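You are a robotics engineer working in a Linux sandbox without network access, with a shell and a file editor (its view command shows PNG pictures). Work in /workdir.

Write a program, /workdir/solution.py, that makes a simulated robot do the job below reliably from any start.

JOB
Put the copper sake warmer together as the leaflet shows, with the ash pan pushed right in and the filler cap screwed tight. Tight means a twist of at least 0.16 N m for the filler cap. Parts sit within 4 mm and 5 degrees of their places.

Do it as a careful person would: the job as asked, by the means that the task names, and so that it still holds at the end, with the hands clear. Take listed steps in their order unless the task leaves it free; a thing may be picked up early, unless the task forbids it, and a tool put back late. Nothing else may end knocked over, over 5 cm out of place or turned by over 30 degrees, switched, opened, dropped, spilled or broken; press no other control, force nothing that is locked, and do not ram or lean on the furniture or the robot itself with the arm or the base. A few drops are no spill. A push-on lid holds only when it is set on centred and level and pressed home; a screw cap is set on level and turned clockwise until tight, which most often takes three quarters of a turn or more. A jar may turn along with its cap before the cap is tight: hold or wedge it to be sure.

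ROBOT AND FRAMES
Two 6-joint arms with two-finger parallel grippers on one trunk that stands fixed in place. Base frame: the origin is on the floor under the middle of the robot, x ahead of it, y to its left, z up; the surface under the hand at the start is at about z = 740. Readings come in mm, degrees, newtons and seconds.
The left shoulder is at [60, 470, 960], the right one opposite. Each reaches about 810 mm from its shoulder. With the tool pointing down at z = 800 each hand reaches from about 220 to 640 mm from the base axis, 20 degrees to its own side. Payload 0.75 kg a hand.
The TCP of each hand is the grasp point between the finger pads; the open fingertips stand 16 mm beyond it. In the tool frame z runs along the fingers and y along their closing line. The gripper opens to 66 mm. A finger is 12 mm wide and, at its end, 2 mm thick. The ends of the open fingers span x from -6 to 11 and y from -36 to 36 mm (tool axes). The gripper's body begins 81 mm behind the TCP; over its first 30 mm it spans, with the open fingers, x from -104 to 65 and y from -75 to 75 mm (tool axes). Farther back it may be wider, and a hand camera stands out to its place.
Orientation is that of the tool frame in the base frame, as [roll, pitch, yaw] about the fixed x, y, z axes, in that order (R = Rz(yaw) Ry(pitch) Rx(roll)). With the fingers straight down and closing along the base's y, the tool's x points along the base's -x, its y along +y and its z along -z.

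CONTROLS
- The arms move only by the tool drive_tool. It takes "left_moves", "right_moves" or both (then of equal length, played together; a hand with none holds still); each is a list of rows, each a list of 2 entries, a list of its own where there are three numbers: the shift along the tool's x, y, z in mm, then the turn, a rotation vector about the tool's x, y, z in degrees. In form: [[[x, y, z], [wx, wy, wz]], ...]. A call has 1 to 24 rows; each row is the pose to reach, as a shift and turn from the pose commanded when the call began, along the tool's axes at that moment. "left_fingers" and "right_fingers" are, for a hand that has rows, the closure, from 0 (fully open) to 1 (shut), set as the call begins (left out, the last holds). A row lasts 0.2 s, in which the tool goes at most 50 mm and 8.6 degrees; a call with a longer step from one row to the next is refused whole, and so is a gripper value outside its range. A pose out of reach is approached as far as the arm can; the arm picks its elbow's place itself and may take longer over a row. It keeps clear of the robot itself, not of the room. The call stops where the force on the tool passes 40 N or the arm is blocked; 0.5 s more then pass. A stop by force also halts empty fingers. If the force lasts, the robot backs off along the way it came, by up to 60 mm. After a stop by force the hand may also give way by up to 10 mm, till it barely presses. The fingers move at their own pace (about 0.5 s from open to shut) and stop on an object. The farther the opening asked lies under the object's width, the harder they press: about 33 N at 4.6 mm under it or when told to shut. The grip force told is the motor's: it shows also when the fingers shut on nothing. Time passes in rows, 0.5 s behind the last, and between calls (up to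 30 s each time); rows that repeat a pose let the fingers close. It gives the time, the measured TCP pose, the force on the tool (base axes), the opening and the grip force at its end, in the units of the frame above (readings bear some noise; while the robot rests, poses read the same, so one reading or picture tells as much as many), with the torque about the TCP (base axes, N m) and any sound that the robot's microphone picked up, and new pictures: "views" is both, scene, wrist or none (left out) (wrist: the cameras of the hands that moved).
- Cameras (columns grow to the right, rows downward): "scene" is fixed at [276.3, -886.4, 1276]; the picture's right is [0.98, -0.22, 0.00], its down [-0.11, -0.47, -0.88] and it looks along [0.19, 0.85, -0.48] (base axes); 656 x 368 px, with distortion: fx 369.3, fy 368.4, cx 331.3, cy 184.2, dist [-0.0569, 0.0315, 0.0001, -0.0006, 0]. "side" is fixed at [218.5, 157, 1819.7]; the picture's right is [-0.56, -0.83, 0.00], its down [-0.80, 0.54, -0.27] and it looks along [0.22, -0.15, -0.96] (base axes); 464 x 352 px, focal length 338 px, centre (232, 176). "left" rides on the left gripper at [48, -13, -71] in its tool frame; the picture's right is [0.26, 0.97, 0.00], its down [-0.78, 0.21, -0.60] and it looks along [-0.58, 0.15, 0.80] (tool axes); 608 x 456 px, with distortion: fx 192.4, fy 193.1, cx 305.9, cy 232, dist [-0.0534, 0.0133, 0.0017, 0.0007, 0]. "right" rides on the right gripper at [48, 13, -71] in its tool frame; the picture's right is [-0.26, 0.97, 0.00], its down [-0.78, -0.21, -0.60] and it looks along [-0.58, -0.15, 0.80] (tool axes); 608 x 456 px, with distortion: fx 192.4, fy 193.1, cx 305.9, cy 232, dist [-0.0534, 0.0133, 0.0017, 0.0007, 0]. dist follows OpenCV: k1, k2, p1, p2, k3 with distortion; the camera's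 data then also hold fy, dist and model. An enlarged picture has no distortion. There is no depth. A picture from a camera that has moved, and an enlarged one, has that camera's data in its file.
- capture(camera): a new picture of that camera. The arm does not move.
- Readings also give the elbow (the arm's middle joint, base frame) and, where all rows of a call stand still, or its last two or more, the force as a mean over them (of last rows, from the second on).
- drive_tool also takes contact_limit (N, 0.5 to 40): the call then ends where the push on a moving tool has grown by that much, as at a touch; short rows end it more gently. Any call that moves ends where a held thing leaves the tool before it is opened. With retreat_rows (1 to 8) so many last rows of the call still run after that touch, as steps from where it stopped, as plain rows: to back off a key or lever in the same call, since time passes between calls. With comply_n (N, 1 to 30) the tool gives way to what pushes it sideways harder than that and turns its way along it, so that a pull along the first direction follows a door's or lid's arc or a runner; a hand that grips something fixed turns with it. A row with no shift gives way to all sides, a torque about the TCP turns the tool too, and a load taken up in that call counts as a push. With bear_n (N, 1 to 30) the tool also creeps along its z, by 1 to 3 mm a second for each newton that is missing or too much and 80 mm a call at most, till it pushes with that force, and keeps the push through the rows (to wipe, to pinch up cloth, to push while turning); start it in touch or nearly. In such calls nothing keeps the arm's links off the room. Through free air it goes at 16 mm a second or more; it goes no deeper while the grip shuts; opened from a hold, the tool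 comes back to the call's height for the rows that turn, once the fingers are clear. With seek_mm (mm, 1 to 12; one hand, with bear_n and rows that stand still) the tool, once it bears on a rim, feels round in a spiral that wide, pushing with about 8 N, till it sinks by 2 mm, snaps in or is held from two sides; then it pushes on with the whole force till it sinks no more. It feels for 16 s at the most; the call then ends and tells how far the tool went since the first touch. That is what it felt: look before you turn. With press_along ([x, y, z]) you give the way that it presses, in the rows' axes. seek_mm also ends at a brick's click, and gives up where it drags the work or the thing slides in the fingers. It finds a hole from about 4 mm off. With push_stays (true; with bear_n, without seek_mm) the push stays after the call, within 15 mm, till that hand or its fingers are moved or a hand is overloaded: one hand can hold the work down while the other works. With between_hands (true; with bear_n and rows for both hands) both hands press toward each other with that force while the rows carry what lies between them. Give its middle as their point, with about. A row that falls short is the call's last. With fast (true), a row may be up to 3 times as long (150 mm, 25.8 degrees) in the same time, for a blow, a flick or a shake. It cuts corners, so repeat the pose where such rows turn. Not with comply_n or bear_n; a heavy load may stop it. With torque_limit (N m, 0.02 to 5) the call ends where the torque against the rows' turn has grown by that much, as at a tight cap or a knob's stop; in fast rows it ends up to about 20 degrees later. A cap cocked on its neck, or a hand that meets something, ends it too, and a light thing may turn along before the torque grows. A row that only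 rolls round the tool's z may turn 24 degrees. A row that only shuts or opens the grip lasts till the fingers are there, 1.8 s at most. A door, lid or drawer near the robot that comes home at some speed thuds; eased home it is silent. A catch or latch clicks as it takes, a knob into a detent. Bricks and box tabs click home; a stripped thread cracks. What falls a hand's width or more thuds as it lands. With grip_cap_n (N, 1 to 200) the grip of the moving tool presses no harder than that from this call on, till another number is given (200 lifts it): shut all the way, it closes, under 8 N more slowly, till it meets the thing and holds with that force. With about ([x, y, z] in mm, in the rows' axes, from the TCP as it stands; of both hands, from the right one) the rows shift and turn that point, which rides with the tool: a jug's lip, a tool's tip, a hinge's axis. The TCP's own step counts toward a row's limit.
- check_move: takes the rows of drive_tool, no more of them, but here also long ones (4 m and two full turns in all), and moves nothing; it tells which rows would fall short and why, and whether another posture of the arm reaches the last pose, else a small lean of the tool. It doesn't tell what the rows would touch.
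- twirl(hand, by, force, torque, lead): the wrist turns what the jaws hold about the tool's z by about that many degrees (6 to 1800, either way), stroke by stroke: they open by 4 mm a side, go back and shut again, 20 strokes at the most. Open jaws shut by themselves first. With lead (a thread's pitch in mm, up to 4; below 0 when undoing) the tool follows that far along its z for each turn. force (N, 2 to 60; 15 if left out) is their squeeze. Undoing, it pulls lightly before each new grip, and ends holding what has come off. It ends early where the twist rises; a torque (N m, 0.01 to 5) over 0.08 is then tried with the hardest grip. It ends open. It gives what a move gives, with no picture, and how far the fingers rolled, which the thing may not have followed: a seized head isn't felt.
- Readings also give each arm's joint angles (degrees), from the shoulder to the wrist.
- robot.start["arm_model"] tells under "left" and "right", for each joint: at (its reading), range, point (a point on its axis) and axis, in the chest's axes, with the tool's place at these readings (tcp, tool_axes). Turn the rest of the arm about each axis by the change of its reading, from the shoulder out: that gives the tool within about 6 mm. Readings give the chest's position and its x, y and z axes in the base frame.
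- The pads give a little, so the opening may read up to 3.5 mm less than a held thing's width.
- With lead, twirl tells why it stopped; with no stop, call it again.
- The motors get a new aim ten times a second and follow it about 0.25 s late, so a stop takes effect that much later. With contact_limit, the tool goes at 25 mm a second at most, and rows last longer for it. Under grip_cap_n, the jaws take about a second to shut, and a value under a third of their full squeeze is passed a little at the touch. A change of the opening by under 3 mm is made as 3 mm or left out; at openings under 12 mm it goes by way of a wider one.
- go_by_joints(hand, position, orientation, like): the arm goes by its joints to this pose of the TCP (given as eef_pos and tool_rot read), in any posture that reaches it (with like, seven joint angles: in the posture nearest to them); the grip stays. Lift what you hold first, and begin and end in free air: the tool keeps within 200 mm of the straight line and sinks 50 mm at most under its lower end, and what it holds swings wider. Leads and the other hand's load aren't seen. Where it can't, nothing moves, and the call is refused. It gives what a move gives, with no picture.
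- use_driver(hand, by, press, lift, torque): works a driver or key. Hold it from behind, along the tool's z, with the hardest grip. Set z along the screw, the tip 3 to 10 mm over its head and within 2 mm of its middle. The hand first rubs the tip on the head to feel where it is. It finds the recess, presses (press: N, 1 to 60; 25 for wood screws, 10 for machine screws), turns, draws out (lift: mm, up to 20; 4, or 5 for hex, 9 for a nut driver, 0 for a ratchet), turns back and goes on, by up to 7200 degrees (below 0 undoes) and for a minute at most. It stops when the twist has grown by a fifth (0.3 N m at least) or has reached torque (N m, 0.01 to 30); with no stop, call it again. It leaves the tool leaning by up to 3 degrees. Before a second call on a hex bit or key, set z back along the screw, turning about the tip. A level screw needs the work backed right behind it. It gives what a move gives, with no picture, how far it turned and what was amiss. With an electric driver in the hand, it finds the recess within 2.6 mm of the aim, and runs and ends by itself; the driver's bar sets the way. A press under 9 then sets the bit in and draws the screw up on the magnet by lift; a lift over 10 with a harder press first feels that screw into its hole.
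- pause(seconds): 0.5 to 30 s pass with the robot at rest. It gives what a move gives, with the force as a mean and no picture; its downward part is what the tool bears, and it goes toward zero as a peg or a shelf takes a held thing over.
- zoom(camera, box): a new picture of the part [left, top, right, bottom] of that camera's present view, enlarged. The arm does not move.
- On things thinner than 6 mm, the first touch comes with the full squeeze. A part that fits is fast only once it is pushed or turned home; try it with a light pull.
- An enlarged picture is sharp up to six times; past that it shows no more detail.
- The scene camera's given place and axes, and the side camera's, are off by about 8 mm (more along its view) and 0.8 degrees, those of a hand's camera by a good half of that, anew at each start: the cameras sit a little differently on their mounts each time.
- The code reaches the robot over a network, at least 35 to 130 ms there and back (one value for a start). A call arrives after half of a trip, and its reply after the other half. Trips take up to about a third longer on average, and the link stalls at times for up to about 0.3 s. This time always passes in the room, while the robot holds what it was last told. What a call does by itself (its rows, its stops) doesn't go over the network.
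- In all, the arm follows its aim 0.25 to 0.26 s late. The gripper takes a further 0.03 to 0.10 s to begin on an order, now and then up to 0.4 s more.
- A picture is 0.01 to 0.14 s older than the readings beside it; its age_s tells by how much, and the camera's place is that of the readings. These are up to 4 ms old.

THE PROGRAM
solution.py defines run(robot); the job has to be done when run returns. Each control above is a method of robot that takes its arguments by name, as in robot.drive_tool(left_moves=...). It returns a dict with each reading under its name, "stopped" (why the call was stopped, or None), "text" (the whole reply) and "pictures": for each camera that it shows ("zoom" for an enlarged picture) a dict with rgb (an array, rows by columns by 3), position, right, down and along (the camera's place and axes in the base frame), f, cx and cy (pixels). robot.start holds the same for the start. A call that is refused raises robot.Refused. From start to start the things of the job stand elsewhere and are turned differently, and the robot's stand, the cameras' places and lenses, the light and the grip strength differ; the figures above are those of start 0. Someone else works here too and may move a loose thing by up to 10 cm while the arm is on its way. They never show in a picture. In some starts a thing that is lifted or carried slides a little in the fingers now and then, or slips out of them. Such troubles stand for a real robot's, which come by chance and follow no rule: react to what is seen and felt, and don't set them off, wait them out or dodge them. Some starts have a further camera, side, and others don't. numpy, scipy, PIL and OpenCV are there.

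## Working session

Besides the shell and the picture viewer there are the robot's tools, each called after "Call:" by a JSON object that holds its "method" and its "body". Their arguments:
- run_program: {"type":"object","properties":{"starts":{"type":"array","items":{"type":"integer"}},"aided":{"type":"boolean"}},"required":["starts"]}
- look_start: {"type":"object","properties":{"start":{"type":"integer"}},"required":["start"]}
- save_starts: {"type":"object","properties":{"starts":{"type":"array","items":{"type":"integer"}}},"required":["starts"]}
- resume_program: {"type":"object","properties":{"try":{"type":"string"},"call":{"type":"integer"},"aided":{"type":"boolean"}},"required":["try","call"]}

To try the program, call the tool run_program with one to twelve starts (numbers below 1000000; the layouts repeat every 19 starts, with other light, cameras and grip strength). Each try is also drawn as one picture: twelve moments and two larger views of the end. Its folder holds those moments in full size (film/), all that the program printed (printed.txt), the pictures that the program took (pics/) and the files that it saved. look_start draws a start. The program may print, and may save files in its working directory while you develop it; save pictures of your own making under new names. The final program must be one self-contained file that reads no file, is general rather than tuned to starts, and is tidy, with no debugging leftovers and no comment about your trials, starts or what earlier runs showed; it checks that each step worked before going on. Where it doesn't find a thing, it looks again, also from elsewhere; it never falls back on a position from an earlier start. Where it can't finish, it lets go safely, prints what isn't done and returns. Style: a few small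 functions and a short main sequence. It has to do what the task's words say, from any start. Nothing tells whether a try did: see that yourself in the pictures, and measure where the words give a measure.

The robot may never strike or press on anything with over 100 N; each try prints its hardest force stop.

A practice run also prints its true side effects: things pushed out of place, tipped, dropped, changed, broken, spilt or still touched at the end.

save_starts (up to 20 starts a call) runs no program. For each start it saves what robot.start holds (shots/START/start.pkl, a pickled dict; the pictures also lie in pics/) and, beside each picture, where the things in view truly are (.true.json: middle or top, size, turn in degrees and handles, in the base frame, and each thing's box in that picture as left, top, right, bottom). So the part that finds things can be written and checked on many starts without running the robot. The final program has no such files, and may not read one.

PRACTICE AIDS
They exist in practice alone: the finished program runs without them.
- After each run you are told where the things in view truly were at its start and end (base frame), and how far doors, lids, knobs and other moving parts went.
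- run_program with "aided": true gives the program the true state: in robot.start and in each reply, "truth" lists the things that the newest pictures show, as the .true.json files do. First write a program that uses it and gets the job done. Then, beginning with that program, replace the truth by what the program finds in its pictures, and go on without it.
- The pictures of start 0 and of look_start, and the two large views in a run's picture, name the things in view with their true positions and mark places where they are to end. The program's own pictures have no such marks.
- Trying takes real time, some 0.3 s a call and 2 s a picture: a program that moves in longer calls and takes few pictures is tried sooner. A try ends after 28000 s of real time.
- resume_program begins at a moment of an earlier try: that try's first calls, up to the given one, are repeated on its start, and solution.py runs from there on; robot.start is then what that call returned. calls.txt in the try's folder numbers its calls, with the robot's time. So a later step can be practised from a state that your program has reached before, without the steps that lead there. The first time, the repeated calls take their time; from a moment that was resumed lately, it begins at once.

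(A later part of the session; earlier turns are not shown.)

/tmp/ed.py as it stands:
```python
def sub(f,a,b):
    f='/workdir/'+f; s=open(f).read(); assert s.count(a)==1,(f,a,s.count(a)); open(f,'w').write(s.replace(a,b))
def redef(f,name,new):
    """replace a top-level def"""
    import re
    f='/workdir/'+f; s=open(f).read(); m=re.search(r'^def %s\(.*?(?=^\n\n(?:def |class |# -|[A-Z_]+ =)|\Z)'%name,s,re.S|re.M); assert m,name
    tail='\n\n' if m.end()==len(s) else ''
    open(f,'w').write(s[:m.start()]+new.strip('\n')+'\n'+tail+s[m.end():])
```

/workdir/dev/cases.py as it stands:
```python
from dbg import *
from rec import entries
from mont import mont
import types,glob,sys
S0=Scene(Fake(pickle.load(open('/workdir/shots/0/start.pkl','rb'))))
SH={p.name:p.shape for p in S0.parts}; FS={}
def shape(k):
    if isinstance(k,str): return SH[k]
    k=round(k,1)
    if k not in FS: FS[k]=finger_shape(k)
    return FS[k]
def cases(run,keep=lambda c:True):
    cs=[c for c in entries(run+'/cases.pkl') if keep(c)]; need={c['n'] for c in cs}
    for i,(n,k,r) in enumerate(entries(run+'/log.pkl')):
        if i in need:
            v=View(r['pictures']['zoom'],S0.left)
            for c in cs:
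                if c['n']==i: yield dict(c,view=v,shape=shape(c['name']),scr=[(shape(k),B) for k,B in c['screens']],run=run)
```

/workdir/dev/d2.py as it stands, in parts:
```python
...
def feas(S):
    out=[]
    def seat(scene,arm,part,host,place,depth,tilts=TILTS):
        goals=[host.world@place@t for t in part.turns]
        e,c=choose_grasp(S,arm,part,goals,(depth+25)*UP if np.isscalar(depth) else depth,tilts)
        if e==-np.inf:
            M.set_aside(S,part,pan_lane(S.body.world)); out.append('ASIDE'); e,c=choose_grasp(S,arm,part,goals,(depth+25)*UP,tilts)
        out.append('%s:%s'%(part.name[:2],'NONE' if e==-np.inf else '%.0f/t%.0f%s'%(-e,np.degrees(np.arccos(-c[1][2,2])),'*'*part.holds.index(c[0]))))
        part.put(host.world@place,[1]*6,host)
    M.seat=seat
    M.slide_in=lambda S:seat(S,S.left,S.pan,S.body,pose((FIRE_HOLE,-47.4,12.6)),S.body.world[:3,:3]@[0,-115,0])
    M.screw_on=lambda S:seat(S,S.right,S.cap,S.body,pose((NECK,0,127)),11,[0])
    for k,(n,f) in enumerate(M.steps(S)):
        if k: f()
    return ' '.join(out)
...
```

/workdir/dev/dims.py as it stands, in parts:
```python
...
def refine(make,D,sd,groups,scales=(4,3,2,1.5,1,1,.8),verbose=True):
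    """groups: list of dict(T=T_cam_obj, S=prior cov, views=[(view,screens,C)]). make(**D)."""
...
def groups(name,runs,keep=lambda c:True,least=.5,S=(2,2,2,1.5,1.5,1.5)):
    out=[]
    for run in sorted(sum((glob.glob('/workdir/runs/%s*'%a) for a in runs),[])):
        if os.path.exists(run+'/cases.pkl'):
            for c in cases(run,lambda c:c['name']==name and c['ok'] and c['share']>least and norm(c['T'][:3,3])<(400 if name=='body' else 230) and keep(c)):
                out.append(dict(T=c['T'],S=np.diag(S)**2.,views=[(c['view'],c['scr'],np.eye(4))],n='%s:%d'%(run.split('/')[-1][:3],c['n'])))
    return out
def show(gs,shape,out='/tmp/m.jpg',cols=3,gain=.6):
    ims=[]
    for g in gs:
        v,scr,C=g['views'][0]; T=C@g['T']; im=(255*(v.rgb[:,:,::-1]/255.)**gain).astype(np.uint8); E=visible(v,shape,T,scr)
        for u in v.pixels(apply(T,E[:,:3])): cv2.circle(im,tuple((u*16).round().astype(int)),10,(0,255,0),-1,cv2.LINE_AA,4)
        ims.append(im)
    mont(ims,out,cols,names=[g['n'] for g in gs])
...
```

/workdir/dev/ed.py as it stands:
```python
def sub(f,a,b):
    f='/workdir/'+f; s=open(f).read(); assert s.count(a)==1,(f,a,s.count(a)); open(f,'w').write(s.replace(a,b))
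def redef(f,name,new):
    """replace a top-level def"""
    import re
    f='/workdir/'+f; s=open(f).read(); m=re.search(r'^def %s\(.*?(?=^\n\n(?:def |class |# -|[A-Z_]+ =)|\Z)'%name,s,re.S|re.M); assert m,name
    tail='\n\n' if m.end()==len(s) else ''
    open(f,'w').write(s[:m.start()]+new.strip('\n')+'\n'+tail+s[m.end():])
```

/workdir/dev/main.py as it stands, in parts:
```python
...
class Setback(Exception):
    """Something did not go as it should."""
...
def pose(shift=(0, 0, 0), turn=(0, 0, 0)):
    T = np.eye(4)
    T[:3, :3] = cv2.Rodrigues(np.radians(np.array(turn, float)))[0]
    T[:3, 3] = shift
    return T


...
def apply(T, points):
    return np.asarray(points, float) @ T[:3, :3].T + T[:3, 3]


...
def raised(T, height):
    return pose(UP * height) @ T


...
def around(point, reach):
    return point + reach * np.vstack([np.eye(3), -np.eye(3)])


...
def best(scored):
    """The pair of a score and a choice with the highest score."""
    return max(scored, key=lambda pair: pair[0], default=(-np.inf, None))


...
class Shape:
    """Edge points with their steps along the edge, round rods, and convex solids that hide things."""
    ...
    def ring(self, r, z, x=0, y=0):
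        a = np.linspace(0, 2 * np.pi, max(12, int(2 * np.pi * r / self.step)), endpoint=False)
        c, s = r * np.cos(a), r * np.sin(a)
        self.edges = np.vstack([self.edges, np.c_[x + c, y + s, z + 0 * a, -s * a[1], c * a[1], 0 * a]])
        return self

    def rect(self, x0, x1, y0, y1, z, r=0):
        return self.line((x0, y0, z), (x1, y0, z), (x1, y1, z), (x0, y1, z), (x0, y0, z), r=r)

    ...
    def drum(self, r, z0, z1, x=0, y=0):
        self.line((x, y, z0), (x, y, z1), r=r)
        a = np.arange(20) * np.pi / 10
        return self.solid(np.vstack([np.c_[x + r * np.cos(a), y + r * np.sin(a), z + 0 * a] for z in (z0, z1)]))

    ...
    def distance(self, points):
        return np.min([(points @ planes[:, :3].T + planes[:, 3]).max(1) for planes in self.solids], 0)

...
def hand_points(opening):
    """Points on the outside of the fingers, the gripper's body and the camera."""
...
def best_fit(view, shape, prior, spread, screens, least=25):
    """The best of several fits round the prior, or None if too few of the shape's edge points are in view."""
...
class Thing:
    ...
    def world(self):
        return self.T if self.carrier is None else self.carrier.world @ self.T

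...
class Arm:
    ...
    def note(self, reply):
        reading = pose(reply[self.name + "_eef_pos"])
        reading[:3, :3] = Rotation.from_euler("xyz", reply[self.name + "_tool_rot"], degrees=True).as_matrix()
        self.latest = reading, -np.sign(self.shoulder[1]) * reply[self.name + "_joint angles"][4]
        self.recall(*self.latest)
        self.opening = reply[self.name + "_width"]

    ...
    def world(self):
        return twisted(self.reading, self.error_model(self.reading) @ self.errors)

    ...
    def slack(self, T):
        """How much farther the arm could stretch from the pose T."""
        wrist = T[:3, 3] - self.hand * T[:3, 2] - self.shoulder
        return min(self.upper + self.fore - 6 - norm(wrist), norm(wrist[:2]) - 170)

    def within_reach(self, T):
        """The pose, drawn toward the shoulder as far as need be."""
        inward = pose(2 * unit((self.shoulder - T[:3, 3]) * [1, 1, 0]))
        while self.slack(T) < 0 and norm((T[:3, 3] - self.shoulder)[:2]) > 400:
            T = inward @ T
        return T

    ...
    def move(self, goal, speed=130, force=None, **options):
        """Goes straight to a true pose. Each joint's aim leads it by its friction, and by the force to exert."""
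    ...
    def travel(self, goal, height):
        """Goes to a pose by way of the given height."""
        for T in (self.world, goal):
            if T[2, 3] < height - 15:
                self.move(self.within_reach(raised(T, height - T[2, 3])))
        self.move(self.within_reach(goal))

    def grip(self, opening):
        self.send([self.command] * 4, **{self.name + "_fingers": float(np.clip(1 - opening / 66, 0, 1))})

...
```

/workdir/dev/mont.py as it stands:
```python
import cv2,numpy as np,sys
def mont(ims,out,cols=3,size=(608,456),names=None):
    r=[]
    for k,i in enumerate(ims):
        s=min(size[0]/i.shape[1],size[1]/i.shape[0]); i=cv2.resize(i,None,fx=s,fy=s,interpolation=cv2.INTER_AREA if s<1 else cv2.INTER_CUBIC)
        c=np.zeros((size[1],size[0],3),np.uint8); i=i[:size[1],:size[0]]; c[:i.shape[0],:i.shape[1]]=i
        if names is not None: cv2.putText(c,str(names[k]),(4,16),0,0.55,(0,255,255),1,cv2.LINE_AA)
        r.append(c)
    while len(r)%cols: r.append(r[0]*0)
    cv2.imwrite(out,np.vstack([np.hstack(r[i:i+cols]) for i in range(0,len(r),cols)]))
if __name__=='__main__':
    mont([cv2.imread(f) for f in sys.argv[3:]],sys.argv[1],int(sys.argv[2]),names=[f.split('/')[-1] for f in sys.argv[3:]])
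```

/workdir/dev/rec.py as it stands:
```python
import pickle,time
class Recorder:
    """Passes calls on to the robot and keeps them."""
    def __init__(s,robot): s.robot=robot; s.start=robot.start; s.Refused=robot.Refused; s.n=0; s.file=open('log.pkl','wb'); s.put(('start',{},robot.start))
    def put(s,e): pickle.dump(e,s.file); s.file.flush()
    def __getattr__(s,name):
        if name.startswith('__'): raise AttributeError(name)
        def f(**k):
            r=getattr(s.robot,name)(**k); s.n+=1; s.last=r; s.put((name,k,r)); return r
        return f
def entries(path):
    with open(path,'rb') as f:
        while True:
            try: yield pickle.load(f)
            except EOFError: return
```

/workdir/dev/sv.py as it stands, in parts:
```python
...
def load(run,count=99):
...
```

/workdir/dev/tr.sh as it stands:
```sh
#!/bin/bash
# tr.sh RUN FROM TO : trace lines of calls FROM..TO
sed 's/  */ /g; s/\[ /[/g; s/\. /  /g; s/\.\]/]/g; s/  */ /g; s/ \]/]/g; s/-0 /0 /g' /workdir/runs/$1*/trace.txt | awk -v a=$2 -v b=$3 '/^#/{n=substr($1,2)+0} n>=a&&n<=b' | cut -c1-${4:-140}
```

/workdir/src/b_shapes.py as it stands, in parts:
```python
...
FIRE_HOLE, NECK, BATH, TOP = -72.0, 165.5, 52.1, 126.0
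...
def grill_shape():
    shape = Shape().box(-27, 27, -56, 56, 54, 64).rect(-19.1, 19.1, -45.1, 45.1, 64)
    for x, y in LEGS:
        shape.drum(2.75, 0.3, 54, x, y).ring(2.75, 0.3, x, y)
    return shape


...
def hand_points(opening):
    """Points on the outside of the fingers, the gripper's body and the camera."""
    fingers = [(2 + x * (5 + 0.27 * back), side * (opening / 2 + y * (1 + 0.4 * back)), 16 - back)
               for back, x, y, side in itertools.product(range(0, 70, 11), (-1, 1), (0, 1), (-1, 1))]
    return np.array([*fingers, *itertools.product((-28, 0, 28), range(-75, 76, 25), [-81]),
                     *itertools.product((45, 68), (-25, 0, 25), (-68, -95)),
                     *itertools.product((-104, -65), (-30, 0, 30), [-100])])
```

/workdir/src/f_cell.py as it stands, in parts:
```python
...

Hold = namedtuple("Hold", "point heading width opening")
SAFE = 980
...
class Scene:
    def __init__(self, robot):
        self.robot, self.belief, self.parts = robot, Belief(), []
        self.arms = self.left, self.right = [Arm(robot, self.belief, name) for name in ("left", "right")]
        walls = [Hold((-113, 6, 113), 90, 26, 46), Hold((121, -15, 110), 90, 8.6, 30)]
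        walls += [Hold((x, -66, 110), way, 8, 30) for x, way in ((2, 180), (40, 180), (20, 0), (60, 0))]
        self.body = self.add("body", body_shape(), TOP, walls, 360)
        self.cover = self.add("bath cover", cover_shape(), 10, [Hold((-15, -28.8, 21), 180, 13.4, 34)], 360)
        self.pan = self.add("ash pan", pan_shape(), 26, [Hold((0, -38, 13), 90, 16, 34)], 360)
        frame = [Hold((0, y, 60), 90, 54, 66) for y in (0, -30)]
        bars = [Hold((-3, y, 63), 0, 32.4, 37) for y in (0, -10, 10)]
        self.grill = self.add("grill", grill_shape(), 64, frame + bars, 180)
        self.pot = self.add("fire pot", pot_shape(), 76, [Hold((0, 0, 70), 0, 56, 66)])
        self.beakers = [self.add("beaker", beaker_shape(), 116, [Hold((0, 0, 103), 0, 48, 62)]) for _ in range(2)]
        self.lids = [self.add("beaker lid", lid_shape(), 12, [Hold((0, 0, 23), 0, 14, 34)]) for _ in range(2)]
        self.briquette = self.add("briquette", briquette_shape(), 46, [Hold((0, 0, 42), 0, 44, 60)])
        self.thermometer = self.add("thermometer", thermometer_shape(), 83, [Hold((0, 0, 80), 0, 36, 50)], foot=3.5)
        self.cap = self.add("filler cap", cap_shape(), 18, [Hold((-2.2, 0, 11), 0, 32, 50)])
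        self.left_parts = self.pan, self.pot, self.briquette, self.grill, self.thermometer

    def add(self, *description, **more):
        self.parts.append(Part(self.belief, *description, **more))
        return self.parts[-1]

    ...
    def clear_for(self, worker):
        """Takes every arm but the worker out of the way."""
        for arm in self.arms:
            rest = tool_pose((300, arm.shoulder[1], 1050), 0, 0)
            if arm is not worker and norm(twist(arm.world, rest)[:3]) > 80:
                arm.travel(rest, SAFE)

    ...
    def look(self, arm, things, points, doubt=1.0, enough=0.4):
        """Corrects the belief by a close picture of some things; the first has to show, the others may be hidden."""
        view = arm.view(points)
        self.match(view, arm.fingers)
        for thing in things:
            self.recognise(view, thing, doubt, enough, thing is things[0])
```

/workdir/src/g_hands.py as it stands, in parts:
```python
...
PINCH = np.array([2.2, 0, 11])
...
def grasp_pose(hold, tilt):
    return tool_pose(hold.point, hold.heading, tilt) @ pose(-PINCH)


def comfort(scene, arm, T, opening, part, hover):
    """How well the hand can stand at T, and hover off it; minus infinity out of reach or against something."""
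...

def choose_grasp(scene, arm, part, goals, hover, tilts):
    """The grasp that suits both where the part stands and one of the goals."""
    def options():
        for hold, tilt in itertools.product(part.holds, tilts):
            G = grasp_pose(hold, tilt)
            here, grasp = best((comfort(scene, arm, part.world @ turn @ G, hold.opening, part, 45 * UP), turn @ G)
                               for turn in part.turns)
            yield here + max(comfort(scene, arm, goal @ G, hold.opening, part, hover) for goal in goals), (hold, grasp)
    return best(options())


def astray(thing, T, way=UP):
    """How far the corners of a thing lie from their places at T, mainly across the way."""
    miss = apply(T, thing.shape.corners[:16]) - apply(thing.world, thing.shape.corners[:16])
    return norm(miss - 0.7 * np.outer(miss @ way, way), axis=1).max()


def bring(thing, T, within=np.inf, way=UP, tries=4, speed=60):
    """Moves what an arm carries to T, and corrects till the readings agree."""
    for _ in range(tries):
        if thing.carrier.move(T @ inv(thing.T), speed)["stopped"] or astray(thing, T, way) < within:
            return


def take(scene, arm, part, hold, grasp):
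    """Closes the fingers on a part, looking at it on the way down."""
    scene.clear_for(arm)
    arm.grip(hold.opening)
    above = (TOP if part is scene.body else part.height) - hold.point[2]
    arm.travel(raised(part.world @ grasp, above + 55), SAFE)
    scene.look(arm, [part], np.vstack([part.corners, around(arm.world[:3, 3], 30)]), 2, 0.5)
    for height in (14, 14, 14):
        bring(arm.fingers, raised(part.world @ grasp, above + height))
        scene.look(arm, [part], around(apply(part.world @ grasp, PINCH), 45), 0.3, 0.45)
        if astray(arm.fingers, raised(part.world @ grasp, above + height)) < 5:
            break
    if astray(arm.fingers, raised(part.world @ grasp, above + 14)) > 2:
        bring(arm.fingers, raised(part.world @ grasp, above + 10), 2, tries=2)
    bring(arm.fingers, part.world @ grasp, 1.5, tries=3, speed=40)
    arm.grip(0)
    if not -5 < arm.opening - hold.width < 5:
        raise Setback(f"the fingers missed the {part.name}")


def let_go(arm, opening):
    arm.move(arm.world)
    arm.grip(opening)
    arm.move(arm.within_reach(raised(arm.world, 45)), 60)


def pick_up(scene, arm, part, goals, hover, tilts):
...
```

```bash
cd /workdir/dev; python - <<'E'
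from ed import *
sub('src/f_cell.py','Hold = namedtuple("Hold", "point heading width opening")','Hold = namedtuple("Hold", "point heading width opening least_tilt", defaults=[0])')
sub('src/f_cell.py','''        bars = [Hold((-3, y, 63), 0, 32.4, 37) for y in (0, -10, 10)]
        self.grill = self.add("grill", grill_shape(), 64, frame + bars, 180)
''','''        legs = [Hold((-22, 50.1 * side, 31), -way * side, 5.5, 24, 50) for side in (-1, 1) for way in (-15, 15, 45, 75)]
        self.grill = self.add("grill", grill_shape(), 64, frame + legs, 180)
''')
sub('src/b_shapes.py','''                     *itertools.product((-104, -65), (-30, 0, 30), [-100])])''','''                     *itertools.product((-104, -65), (-30, 0, 30), [-95]),
                     *itertools.product((-35, 35), (-35, 35), (-130, -170, -210))])''')
sub('src/b_shapes.py',"the fingers, the gripper's body and the camera.","the fingers, the gripper's body, the camera and the wrist.")
redef('src/g_hands.py','choose_grasp','''
def choose_grasp(scene, arm, part, goals, hover, tilts):
    """The grasp that suits both where the part stands and one of the goals."""
    def options():
        for hold, G in [(hold, grasp_pose(hold, tilt)) for hold in part.holds for tilt in tilts if tilt >= hold.least_tilt]:
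            here, grasp = best((comfort(scene, arm, part.world @ turn @ G, hold.opening, part, 45 * UP), turn @ G)
                               for turn in part.turns)
            yield here + max(comfort(scene, arm, goal @ G, hold.opening, part, hover) for goal in goals), (hold, grasp)
    return best(options())
''')
redef('src/g_hands.py','take','''
def take(scene, arm, part, hold, grasp):
    """Closes the fingers on a part, looking at it on the way there."""
    scene.clear_for(arm)
    arm.grip(hold.opening)
    above = (TOP if part is scene.body else part.height) - hold.point[2]
    before = grasp @ pose(-UP * min(36, (above + 13) / -grasp[2, 2]))
    arm.travel(raised(part.world @ before, 40), SAFE)
    scene.look(arm, [part], np.vstack([part.corners, around(arm.world[:3, 3], 30)]), 2, 0.5)
    for _ in range(3):
        bring(arm.fingers, part.world @ before)
        scene.look(arm, [part], around(apply(part.world @ grasp, PINCH), 45), 0.3, 0.45)
        if astray(arm.fingers, part.world @ before, arm.world[:3, 2]) < 3:
            break
    bring(arm.fingers, part.world @ grasp, 1.5, tries=3, speed=40)
    arm.grip(0)
    if not -4.2 < arm.opening - hold.width < 4:
        raise Setback(f"the fingers missed the {part.name}")
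''')
redef('src/g_hands.py','let_go','''
def let_go(arm, opening):
    arm.move(arm.world)
    arm.grip(opening)
    arm.move(arm.within_reach(raised(arm.world @ pose(-35 * UP), 10)), 60)
''')
E
sed -i 's/M.slide_in=lambda S:seat(S,S.left,S.pan,S.body,pose((FIRE_HOLE,-47.4,12.6)),S.body.world\[:3,:3\]@\[0,-115,0\])/M.slide_in=lambda S:seat(S,S.left,S.pan,S.body,pose((FIRE_HOLE,-47.4,12.6)),S.body.world[:3,:3]@[0,-125,60],(30,35,40))/; s/x\[:2\] in(.gr.,.ba.,.AS.,.th.) or .NONE. in x/1/' d2.py; time python d2.py
```

```text
0 (471,3,-95) las10,lgr15,rbe15,rbe15,rfi20,R2 as:8/t30 fi:4/t15 br:3/t15 gr:1/t15* ba:4/t15 be:3/t30 be:1/t20 be:4/t30 be:2/t15 th:9/t45 fi:6/t0
1 (476,1,-103) rbe15,rfi15,R1,rbe15,L0,las50 ASIDE as:6/t30 fi:4/t20 br:3/t15 gr:6/t35* ba:4/t15 be:2/t30 be:1/t20 be:3/t30 be:2/t15 th:8/t40 fi:5/t0
2 (470,23,-102) las10,rbe15,rbe15,rfi15,R2,lgr50 as:7/t30 fi:4/t15 br:3/t15 ASIDE gr:1/t15* ba:5/t20 be:3/t35 be:1/t25 be:4/t35 be:2/t15 th:7/t35 fi:5/t0
3 (461,23,-91) las5,lbe15,rbe15,rfi30,L0,R1,lgr50 as:8/t30 fi:4/t15 br:2/t15 ASIDE gr:2/t15* ba:4/t20 be:3/t35 be:2/t25 be:4/t35 be:3/t15 th:8/t30 fi:6/t0
4 (467,-3,-103) las10,rbe15,rbe15,rfi15,R2 as:8/t30 fi:4/t20 br:3/t15 gr:6/t45* ba:4/t15 be:2/t30 be:1/t20 be:3/t25 be:2/t15 th:8/t40 fi:5/t0
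5 (463,23,-92) las10,rbe15,rbe15,rbe15,rfi20,L5 as:7/t30 fi:4/t15 br:2/t15 gr:4/t25* ba:4/t20 be:3/t35 be:2/t25 be:4/t35 be:3/t15 th:8/t30 fi:5/t0
6 (479,24,-97) las10,rbe15,rfi15,R2 as:7/t30 fi:4/t15 br:3/t15 gr:4/t35* ba:5/t20 be:3/t35 be:2/t25 be:4/t35 be:3/t20 th:8/t40 fi:5/t0
7 (464,24,-91) rbe15,rbe15,rfi30,L4,lgr50 as:7/t30 fi:4/t15 br:3/t15 ASIDE gr:2/t15* ba:5/t20 be:3/t35 be:2/t25 be:4/t35 be:3/t15 th:8/t30 fi:6/t0
8 (463,-1,-100) las15,lgr50,rfi15,R2,lfi15,L0,R3 as:7/t35 fi:4/t20 br:3/t15 gr:2/t15* ba:4/t15 be:2/t30 be:1/t20 be:3/t25 be:2/t15 th:8/t45 fi:6/t0
9 (479,25,-96) las10,rbe15,rbe15,rfi25,R2,lgr50 as:8/t30 fi:4/t15 br:3/t15 ASIDE gr:3/t15* ba:5/t25 be:4/t40 be:2/t25 be:4/t35 be:3/t20 th:8/t40 fi:6/t0
10 (465,17,-95) las15,lbe15,rbe15,rfi25,L5 as:7/t35 fi:4/t15 br:3/t15 gr:4/t15* ba:5/t20 be:4/t45 be:1/t25 be:4/t30 be:2/t15 th:8/t45 fi:5/t0
11 (478,18,-102) las10,rbe15,rbe15,rfi15,R2,lgr50 as:7/t30 fi:4/t20 br:4/t20 ASIDE gr:2/t15* ba:4/t20 be:3/t35 be:1/t25 be:4/t35 be:3/t15 th:7/t35 fi:5/t0
12 (475,20,-102) las10,rbe15,rfi15,R3,lgr50 as:8/t30 fi:4/t15 br:3/t15 ASIDE gr:1/t15* ba:4/t20 be:3/t35 be:1/t25 be:4/t35 be:2/t15 th:7/t35 fi:5/t0
13 (469,15,-101) las10,rbe15,rbe15,rfi35,L5 as:7/t30 fi:4/t15 br:3/t15 gr:9/t45 ba:4/t15 be:3/t30 be:3/t35 be:4/t30 be:2/t15 th:8/t35 fi:5/t0
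14 (465,6,-93) las10,rbe15,rbe15,rfi15,R2 as:7/t30 fi:4/t15 br:3/t15 gr:6/t40* ba:4/t15 be:3/t30 be:2/t30 be:4/t30 be:2/t15 th:9/t35 fi:5/t0
15 (469,0,-98) las10,rbe15,rfi15,R2,lgr50 as:8/t30 fi:4/t20 br:3/t15 ASIDE gr:2/t15* ba:5/t15 be:3/t40 be:1/t20 be:3/t30 be:2/t15 th:8/t45 fi:5/t0
16 (471,-1,-101) las10,rbe15,rbe15,rfi15,R3,lgr50 as:8/t30 fi:4/t20 br:3/t20 ASIDE gr:2/t15* ba:4/t15 be:2/t30 be:1/t25 be:3/t30 be:2/t15 th:8/t45 fi:6/t0
17 (479,24,-98) las10,rbe15,rbe15,rfi15,R2,lgr50 as:9/t30 fi:4/t15 br:3/t15 ASIDE gr:2/t15* ba:5/t20 be:3/t35 be:2/t25 be:4/t35 be:3/t15 th:8/t40 fi:6/t0
18 (474,18,-105) las10,rbe15,rfi15,R3 as:8/t30 fi:4/t15 br:3/t20 gr:6/t30* ba:4/t20 be:3/t35 be:1/t25 be:4/t35 be:2/t15 th:7/t35 fi:5/t0
real	0m57.731s
user	0m57.872s
sys	0m0.040s
```

Call:
{"method": "resume_program", "body": {"try": "028_start9", "call": 291}}

```text
start 9: the program ran to its end; ended at 511 s after 67 calls; force stops 3, the hardest at 40 N; side effects: none; picture: runs/030_start9/film.png
truly, at the start (base frame, mm): copper warmer body middle [570.0, -40.0, 809.0], turned -89.0 degrees; ash pan middle [446.0, 184.0, 755.0], turned -87.0 degrees; iron fire pot middle [544.0, 289.0, 778.0], turned -88.0 degrees; charcoal briquette middle [418.0, 310.0, 763.0], turned -64.0 degrees; snack grill middle [643.0, 192.0, 772.0], turned -3.0 degrees; bath cover middle [504.0, -390.0, 757.0], turned -94.0 degrees; tin beaker middle [630.0, -258.0, 798.0], turned -92.0 degrees; beaker lid middle [368.0, -43.0, 754.0], turned -89.0 degrees; tin beaker middle [643.0, -327.0, 798.0], turned -97.0 degrees; beaker lid middle [453.0, -188.0, 754.0], turned -101.0 degrees; sake thermometer middle [629.0, 354.0, 786.0], turned -90.0 degrees; filler cap middle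 [421.0, 61.0, 749.0], turned -90.0 degrees
truly, at the end (base frame, mm): copper warmer body middle [471.0, -18.0, 809.0], turned -107.0 degrees; ash pan middle [457.0, 90.0, 768.0], turned -107.0 degrees; iron fire pot middle [500.0, 76.0, 844.0], turned -123.0 degrees; charcoal briquette middle [500.0, 75.0, 875.0], turned -81.0 degrees; snack grill middle [500.0, 78.0, 882.0], turned 73.0 degrees; bath cover middle [464.0, -42.0, 876.0], turned -108.0 degrees; tin beaker middle [630.0, -258.0, 798.0], turned -92.0 degrees; beaker lid middle [283.0, -98.0, 754.0], turned -89.0 degrees; tin beaker middle [643.0, -327.0, 798.0], turned -97.0 degrees; beaker lid middle [464.0, -239.0, 754.0], turned -101.0 degrees; sake thermometer middle [629.0, 354.0, 786.0], turned -90.0 degrees; filler cap middle [324.0, -159.0, 749.0], turned -105.0 degrees
```

```bash
cd /workdir; cat > dev/tc.sh <<'E'
#!/bin/bash
# compact trace
/workdir/dev/tr.sh $1 $2 $3 ${4:-125} | sed 's/ w[0-9.]* *$//; s/ see [lr] / /' | awk '{j=($2=="off"); printf "%s%s", (j?" | ":"\n"), (j? $3" "$5 : $0)}'; echo
E
chmod +x dev/tc.sh; dev/tc.sh 030 0 400; grep -o "stopped in.*" runs/030_start9/trace.txt | cut -c1-300 | head -3
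```

```text
#291 seat left grill body
#291 take left grill tilt45 hd-90
#292 grip 66 -> 65.9
#293 mv l [0 0 28] miss [-0.7 -1 1.8 0 0 0.2] F [3 -2 -5]
#294 mv l [126 179 -2] miss [1 0.3 -2.4 -0.6 0.1 -0.2] F [-21 2 -2]
#295 mv l [16 -7 -111] miss [0.6 -1.1 0.3 -0.1 -0.1 -0.3] F [-21 3 1]
#296 grill 0.66 n364 [1.4 -0.1 0.4 0.2 0.3 -0.2]
#297 mv l [1 0 -40] miss [3.4 -0.1 11.8 0 -1 0.7] F [-14 2 6]
#298 grill 0.68 n314 [0.3 0.3 0.3 0 0 -0]
#299 mv l [-4 1 -12] miss [4.7 -0.7 19 -0.2 -1.5 0.6] F [-18 3 2] w65.9 stopped in row 3 (left hand): the force on the tool p
#300 grill 0.67 n311 [0.4 0.5 0 0 0 0]
#301 mv l [-5 2 -19] miss [2.3 -1.1 15.7 -0.1 -1.3 0] F [-5 1 1] w65.9 stopped in row 4 (left hand): the force on the tool pa
#302 grill 0.66 n312 [-1.9 0.6 -0.9 0 0.1 0.1]
#303 mv l [-5 -14 -32] miss [-1.3 0.8 5.2 -0.1 -0.9 0.2] F [-29 5 8]
#304 mv l [1 -1 -5] miss [-1.6 0.6 5.5 -0.2 -0.7 0.2] F [-21 3 9]
#305 mv l [2 -1 -6] miss [-4 1 -0.5 0 -0.2 0.1] F [-22 4 8]
#306 grip 0 -> 53.4
#307 mv l [0 0 60] miss [3 1.5 10 0 -0.8 0.4] F [8 -2 -6]
#308 grill 0.61 n375 [-1.6 -0.2 5.4 0 -0.5 1.3]
#308 carry grill
#309 mv l [-22 9 104] miss [0 3.1 -3.1 0.1 0.4 -0] F [6 -2 -6]
#310 mv l [-157 -153 3] miss [-0.1 0 2.5 0.5 -0.8 0.3] F [-6 8 -2]
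#311 mv l [0 0 -31] miss [-0.7 0.4 -0.6 0.3 0.2 0.3] F [0 -2 4]
#312 grill 0.67 n375 [0.1 -1.1 -0.2 -0.1 0 -0.1]
#312 body 0.89 n197 [0.5 -0.6 0.2 -0.1 -0.1 -0.1]
#312 line_up grill body
#313 grill 0.70 n307 [0.1 0.1 0.1 -0.1 0 0.1]
#313 body 0.90 n134 [0.1 0.2 0.3 0 0 -0] | 1.6 23.3
#314 mv l [0 -1 -14] miss [0.5 0.4 0.3 -0.1 -0.3 0] F [0 -2 3]
#315 grill 0.68 n334 [-0.1 0.1 0 0 0 -0.1]
#315 body 0.88 n130 [0.2 0 0.2 0 0 -0] | 1.3 9.8
#316 mv l [-1 -1 -6] miss [-0.3 0.3 -2.9 0.1 0.4 -0.1] F [-3 4 0]
#317 grill 0.69 n346 [-0.1 0.1 0 0 0.1 -0.1]
#317 body 0.95 n89 [0.1 -0.2 0.1 0 0 0] | 0.6 0.9
#318 mv l [0 0 -5] miss [-0.4 0.6 -3.8 0.4 0.3 0.1] F [2 -1 4] | 1.5 -8.1
#319 mv l [0 -1 -4] miss [-0.1 0.6 -1.4 0.1 0.3 0.3] F [1 -2 3]
#319 leave grill body
#320 mv l [0 0 0] miss [-0.4 0 -0.9 0.1 0.1 -0] F [-4 2 3]
#321 grip 66 -> 65.9
#322 mv l [-23 8 35] miss [1.3 -0.2 3.3 -0.4 -0.3 0.1] F [7 -9 -3]
#323 grill 0.55/0.55/0.55 n325 [0.8 1.2 -5.2 0.1 -0.5 0.1]
#323 DONE the grill [0.67 0.93 -5.13 0.11 -0.53 0.07]
#323 CHECKPOINT 5
#323 seat right bath cover body
#323 take right bath cover tilt20 hd-180
#324 mv l [0 0 21] miss [-1.8 -1.8 1.8 -0.2 0.1 -0.6] F [2 -1 -7]
#325 mv l [-139 376 68] miss [-1.2 -0.5 -2.1 -0.9 -0.2 -0] F [-5 0 -5]
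#326 grip 34 -> 33.6
#327 mv r [86 43 -35] miss [-0.6 -1.5 -0.1 -0.2 0.1 -0.6] F [-9 0 -3]
#328 mv r [86 45 -35] miss [0.4 0.4 -0.6 -0.1 0.1 0.3] F [-11 -1 -3]
#328 mv r [171 87 -70] miss [0.4 0.4 -0.6 -0.1 0.1 0.3] F [-11 -1 -3]
#329 mv r [0 0 -142] miss [-0.4 0.3 0.6 -0.1 0.3 -0.1] F [3 0 4]
#330 bath cover 0.83 n471 [1.4 0 0.3 -0.2 -0.1 -0]
#331 mv r [2 1 -41] miss [1.9 2.7 0.9 0.4 -0.4 0.4] F [-3 0 3]
#332 bath cover 0.77 n214 [0.3 -0.4 0.5 0.1 0 0]
#333 mv r [-2 -2 -1] miss [-1 1.1 -0.3 0.1 0 0.2] F [12 2 -6]
#334 bath cover 0.75 n205 [-0.1 -0.3 0.2 0 0 -0]
#335 mv r [2 9 -25] miss [1.7 -1 1.1 -0.2 0 0] F [-7 -2 4]
#336 mv r [-2 1 -1] miss [1.2 1.2 -0.1 -0.1 -0.3 0.1] F [6 0 -1]
#337 mv r [-1 -1 0] miss [-0.9 1.6 -0.5 0.1 0.1 -0.1] F [9 1 -7]
#338 grip 0 -> 13.4
#339 mv r [0 0 60] miss [-2.6 -0.2 -2.5 0.1 0.5 0] F [0 0 -10]
#340 bath cover 0.75 n253 [-0.5 -1.5 -0.5 -0.4 0.2 0.6]
#340 carry bath cover
#341 mv r [0 0 138] miss [-0.8 0.1 -0.9 -0.1 -0.1 -0.2] F [2 1 -10]
#342 mv r [-30 356 1] miss [0.2 -1.5 -7.9 -1.4 -0.3 0.2] F [-14 -16 -6]
#343 mv r [0 1 -36] miss [2.3 -0.6 0.9 -0.2 0.2 -0.1] F [2 2 1]
#344 bath cover 0.74 n254 [-0.1 0 0 -0.2 -0.1 0]
#344 body hidden
#344 line_up bath cover body
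#345 bath cover 0.74 n254 [0 0 0 0 0 -0]
#345 body hidden | 2.1 26.0
#346 mv r [-2 1 -16] miss [-0.1 -1.1 -1.8 -0.1 0.3 -0.1] F [1 2 2]
#347 bath cover 0.78 n254 [0 0 0 0 0 0]
#347 body hidden | 1.6 9.0
#348 mv r [0 1 -5] miss [0.2 0.2 -1 -0.2 0.3 -0] F [2 0 2]
#349 bath cover 0.77 n254 [0 0 0 0 0 0]
#349 body hidden | 0.6 3.0
#350 mv r [0 0 -7] miss [0.3 0.1 -0.3 -0.1 -0.2 -0.3] F [2 4 11] | 0.7 -4.2
#351 mv r [0 0 -5] miss [0.5 -0.2 2.4 0.5 -0.3 -0.3] F [4 3 12]
#351 leave bath cover body
#352 mv r [0 0 0] miss [-0.1 0.1 0 0.2 -0.1 0.1] F [1 -1 7]
#353 grip 34 -> 33.6
#354 mv r [-4 -12 43] miss [-1.5 -0.4 -1.6 -0.2 0.1 -0] F [2 1 -6]
#355 bath cover 0.72 n388 [0.4 0 0.9 -0.2 -0.2 -0.1]
#355 DONE the bath cover [0.25 0.01 0.9 -0.21 -0.16 -0.13]
#355 CHECKPOINT 6
#356 mv r [0 0 48] miss [-0.8 0.2 0.2 0.2 -0.2 0.5] F [1 2 -6]
#357 mv r [-66 -220 35] miss [-1.7 -1.3 3 0.6 -0.4 -0.6] F [10 7 1]
#358 mv r [-64 -219 32] miss [-2 1.8 -0.6 0.5 -0.3 -0.1] F [0 1 -5]
#358 mv r [-132 -440 70] miss [-2 1.8 -0.6 0.5 -0.3 -0.1] F [0 1 -5]
stopped in row 3 (left hand): the force on the tool passed its limit at 40 N (the readings are from after the stop); the commanded pose is now the measured one 
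stopped in row 4 (left hand): the force on the tool passed its limit at 40 N (the readings are from after the stop); the commanded pose is now the measured one 
```

```bash
cd /workdir; ls runs/030_start9/film; python dev/mont.py /tmp/m.jpg 3 runs/030_start9/ov/{298,317,323,344,349,355}.jpg
```

```text
00_419s.png
01_419s.png
02_442s.png
03_442s.png
04_442s.png
05_466s.png
06_466s.png
07_491s.png
08_491s.png
09_491s.png
10_511s.png
11_511s.png
```

View /tmp/m.jpg

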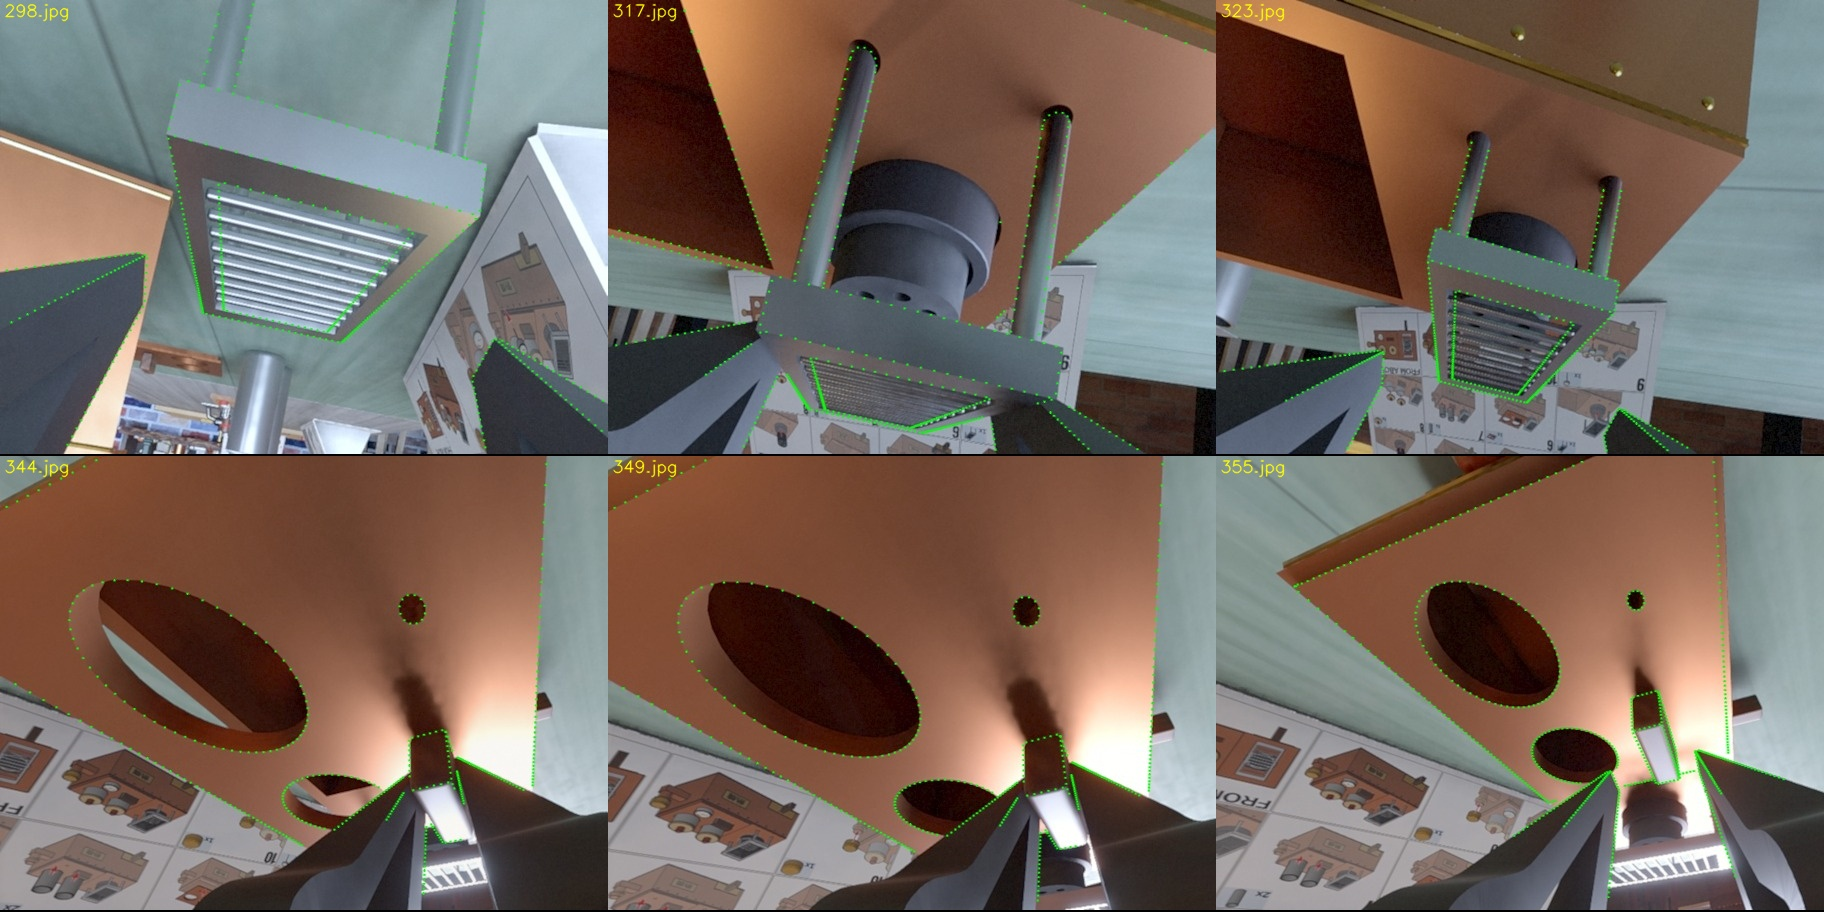

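```bash
cd /workdir/dev; cat > /tmp/p4.py <<'E'
import sys; sys.path.insert(0,'/workdir/dev')
from dims import *
from rec import entries
S,_=pickle.load(open('/workdir/runs/028_start9/ck_4.pkl','rb'))
for i,(n,k,r) in enumerate(entries('/workdir/runs/030_start9/log.pkl')):
    if n=='drive_tool' and 294<i+291<306:
        S.left.note(r); T=S.left.world; H=hand_points(66); d=S.thermometer.shape.distance(apply(inv(S.thermometer.world)@T,H))
        print(i+291,T[:3,3].round(),'slack %.0f'%S.left.slack(T),'therm %.0f'%d.min(),H[d.argmin()],r['left_wrist_force'],r['left_wrist_torque'],r['left_joint angles'][3])
def grill(w,l,z0,z1,wi,li,lx,ly,lr,zb,rb,pitch):
    s=Shape().box(-w,w,-l,l,z0,z1).rect(-wi,wi,-li,li,z1)
    for x,y in itertools.product((-lx,lx),(-ly,ly)): s.drum(lr,0.3,z0,x,y).ring(lr,.3,x,y)
    return s
gs=groups('grill',['029','030'],least=.5,S=(4,4,4,2,2,2)); T0=[g['T'] for g in gs]
for wi,li,z0 in ((19.1,45.1,54),(21,45,54),(21,47,54),(21,50,54)):
  D=dict(w=27,l=56,z0=z0,z1=64,wi=wi,li=li,lx=22,ly=50.1,lr=2.75,zb=62,rb=1,pitch=10)
  sh=grill(**D); out=[]
  for g,T in zip(gs,T0):
    v,scr,_=g['views'][0]; r=best_fit(v,sh,T,g['S'],scr); g['T']=r[0]; out.append(r[1])
  print(np.mean(out).round(3),end=' ')
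  D=refine(grill,D,{'*':1,'z1':0,'zb':0,'rb':0,'pitch':0,'ly':.1},gs,scales=(2,1.5,1,1,1,1))
show([g for g in gs if g['n'] in('029:7','030:7','030:26','030:17')],grill(**D),cols=2)
E
python /tmp/p4.py
```

```text
295 [642. 245. 867.] slack 2 therm 39 [ 68.  25. -68.] [-20.7, 2.8, 0.8] [0.0, -0.03, 0.0] 32.0
297 [648. 244. 839.] slack -1 therm 12 [ 68. -25. -68.] [-14.1, 2.2, 6.0] [-0.01, 0.27, -0.21] 28.9
299 [649. 243. 846.] slack -2 therm 19 [ 68.   0. -68.] [-18.2, 2.7, 1.5] [0.02, -0.24, 0.23] 27.8
301 [647. 243. 843.] slack -2 therm 16 [ 68.   0. -68.] [-5.4, 0.9, 1.4] [0.02, -0.12, 0.09] 28.3
303 [641. 229. 815.] slack 2 therm 7 [ 68. -25. -95.] [-28.6, 4.9, 8.4] [0.07, -0.19, 0.12] 32.4
304 [641. 229. 815.] slack 2 therm 7 [ 68. -25. -95.] [-20.9, 3.3, 8.6] [0.07, -0.04, 0.05] 32.2
305 [638. 229. 809.] slack 3 therm 1 [ 68. -25. -95.] [-22.1, 4.2, 7.8] [0.13, 0.11, -0.09] 33.1
0.664 w=27.14(0.05) l=56.41(0.12) z0=54.00(1.00) wi=19.77(0.08) li=45.30(0.11) lx=22.02(0.05) ly=50.14(0.09) lr=2.83(0.02) share 0.669
0.699 w=27.11(0.05) l=56.31(0.11) z0=54.00(1.00) wi=22.09(0.05) li=45.21(0.10) lx=22.00(0.04) ly=50.14(0.09) lr=2.85(0.02) share 0.774
0.651 w=27.02(0.05) l=56.15(0.11) z0=54.00(1.00) wi=22.01(0.05) li=45.11(0.11) lx=21.89(0.05) ly=50.14(0.09) lr=2.85(0.02) share 0.77
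0.621 w=27.16(0.06) l=56.17(0.12) z0=54.00(1.00) wi=22.15(0.05) li=49.35(0.15) lx=21.95(0.05) ly=50.12(0.09) lr=2.86(0.02) share 0.7
```

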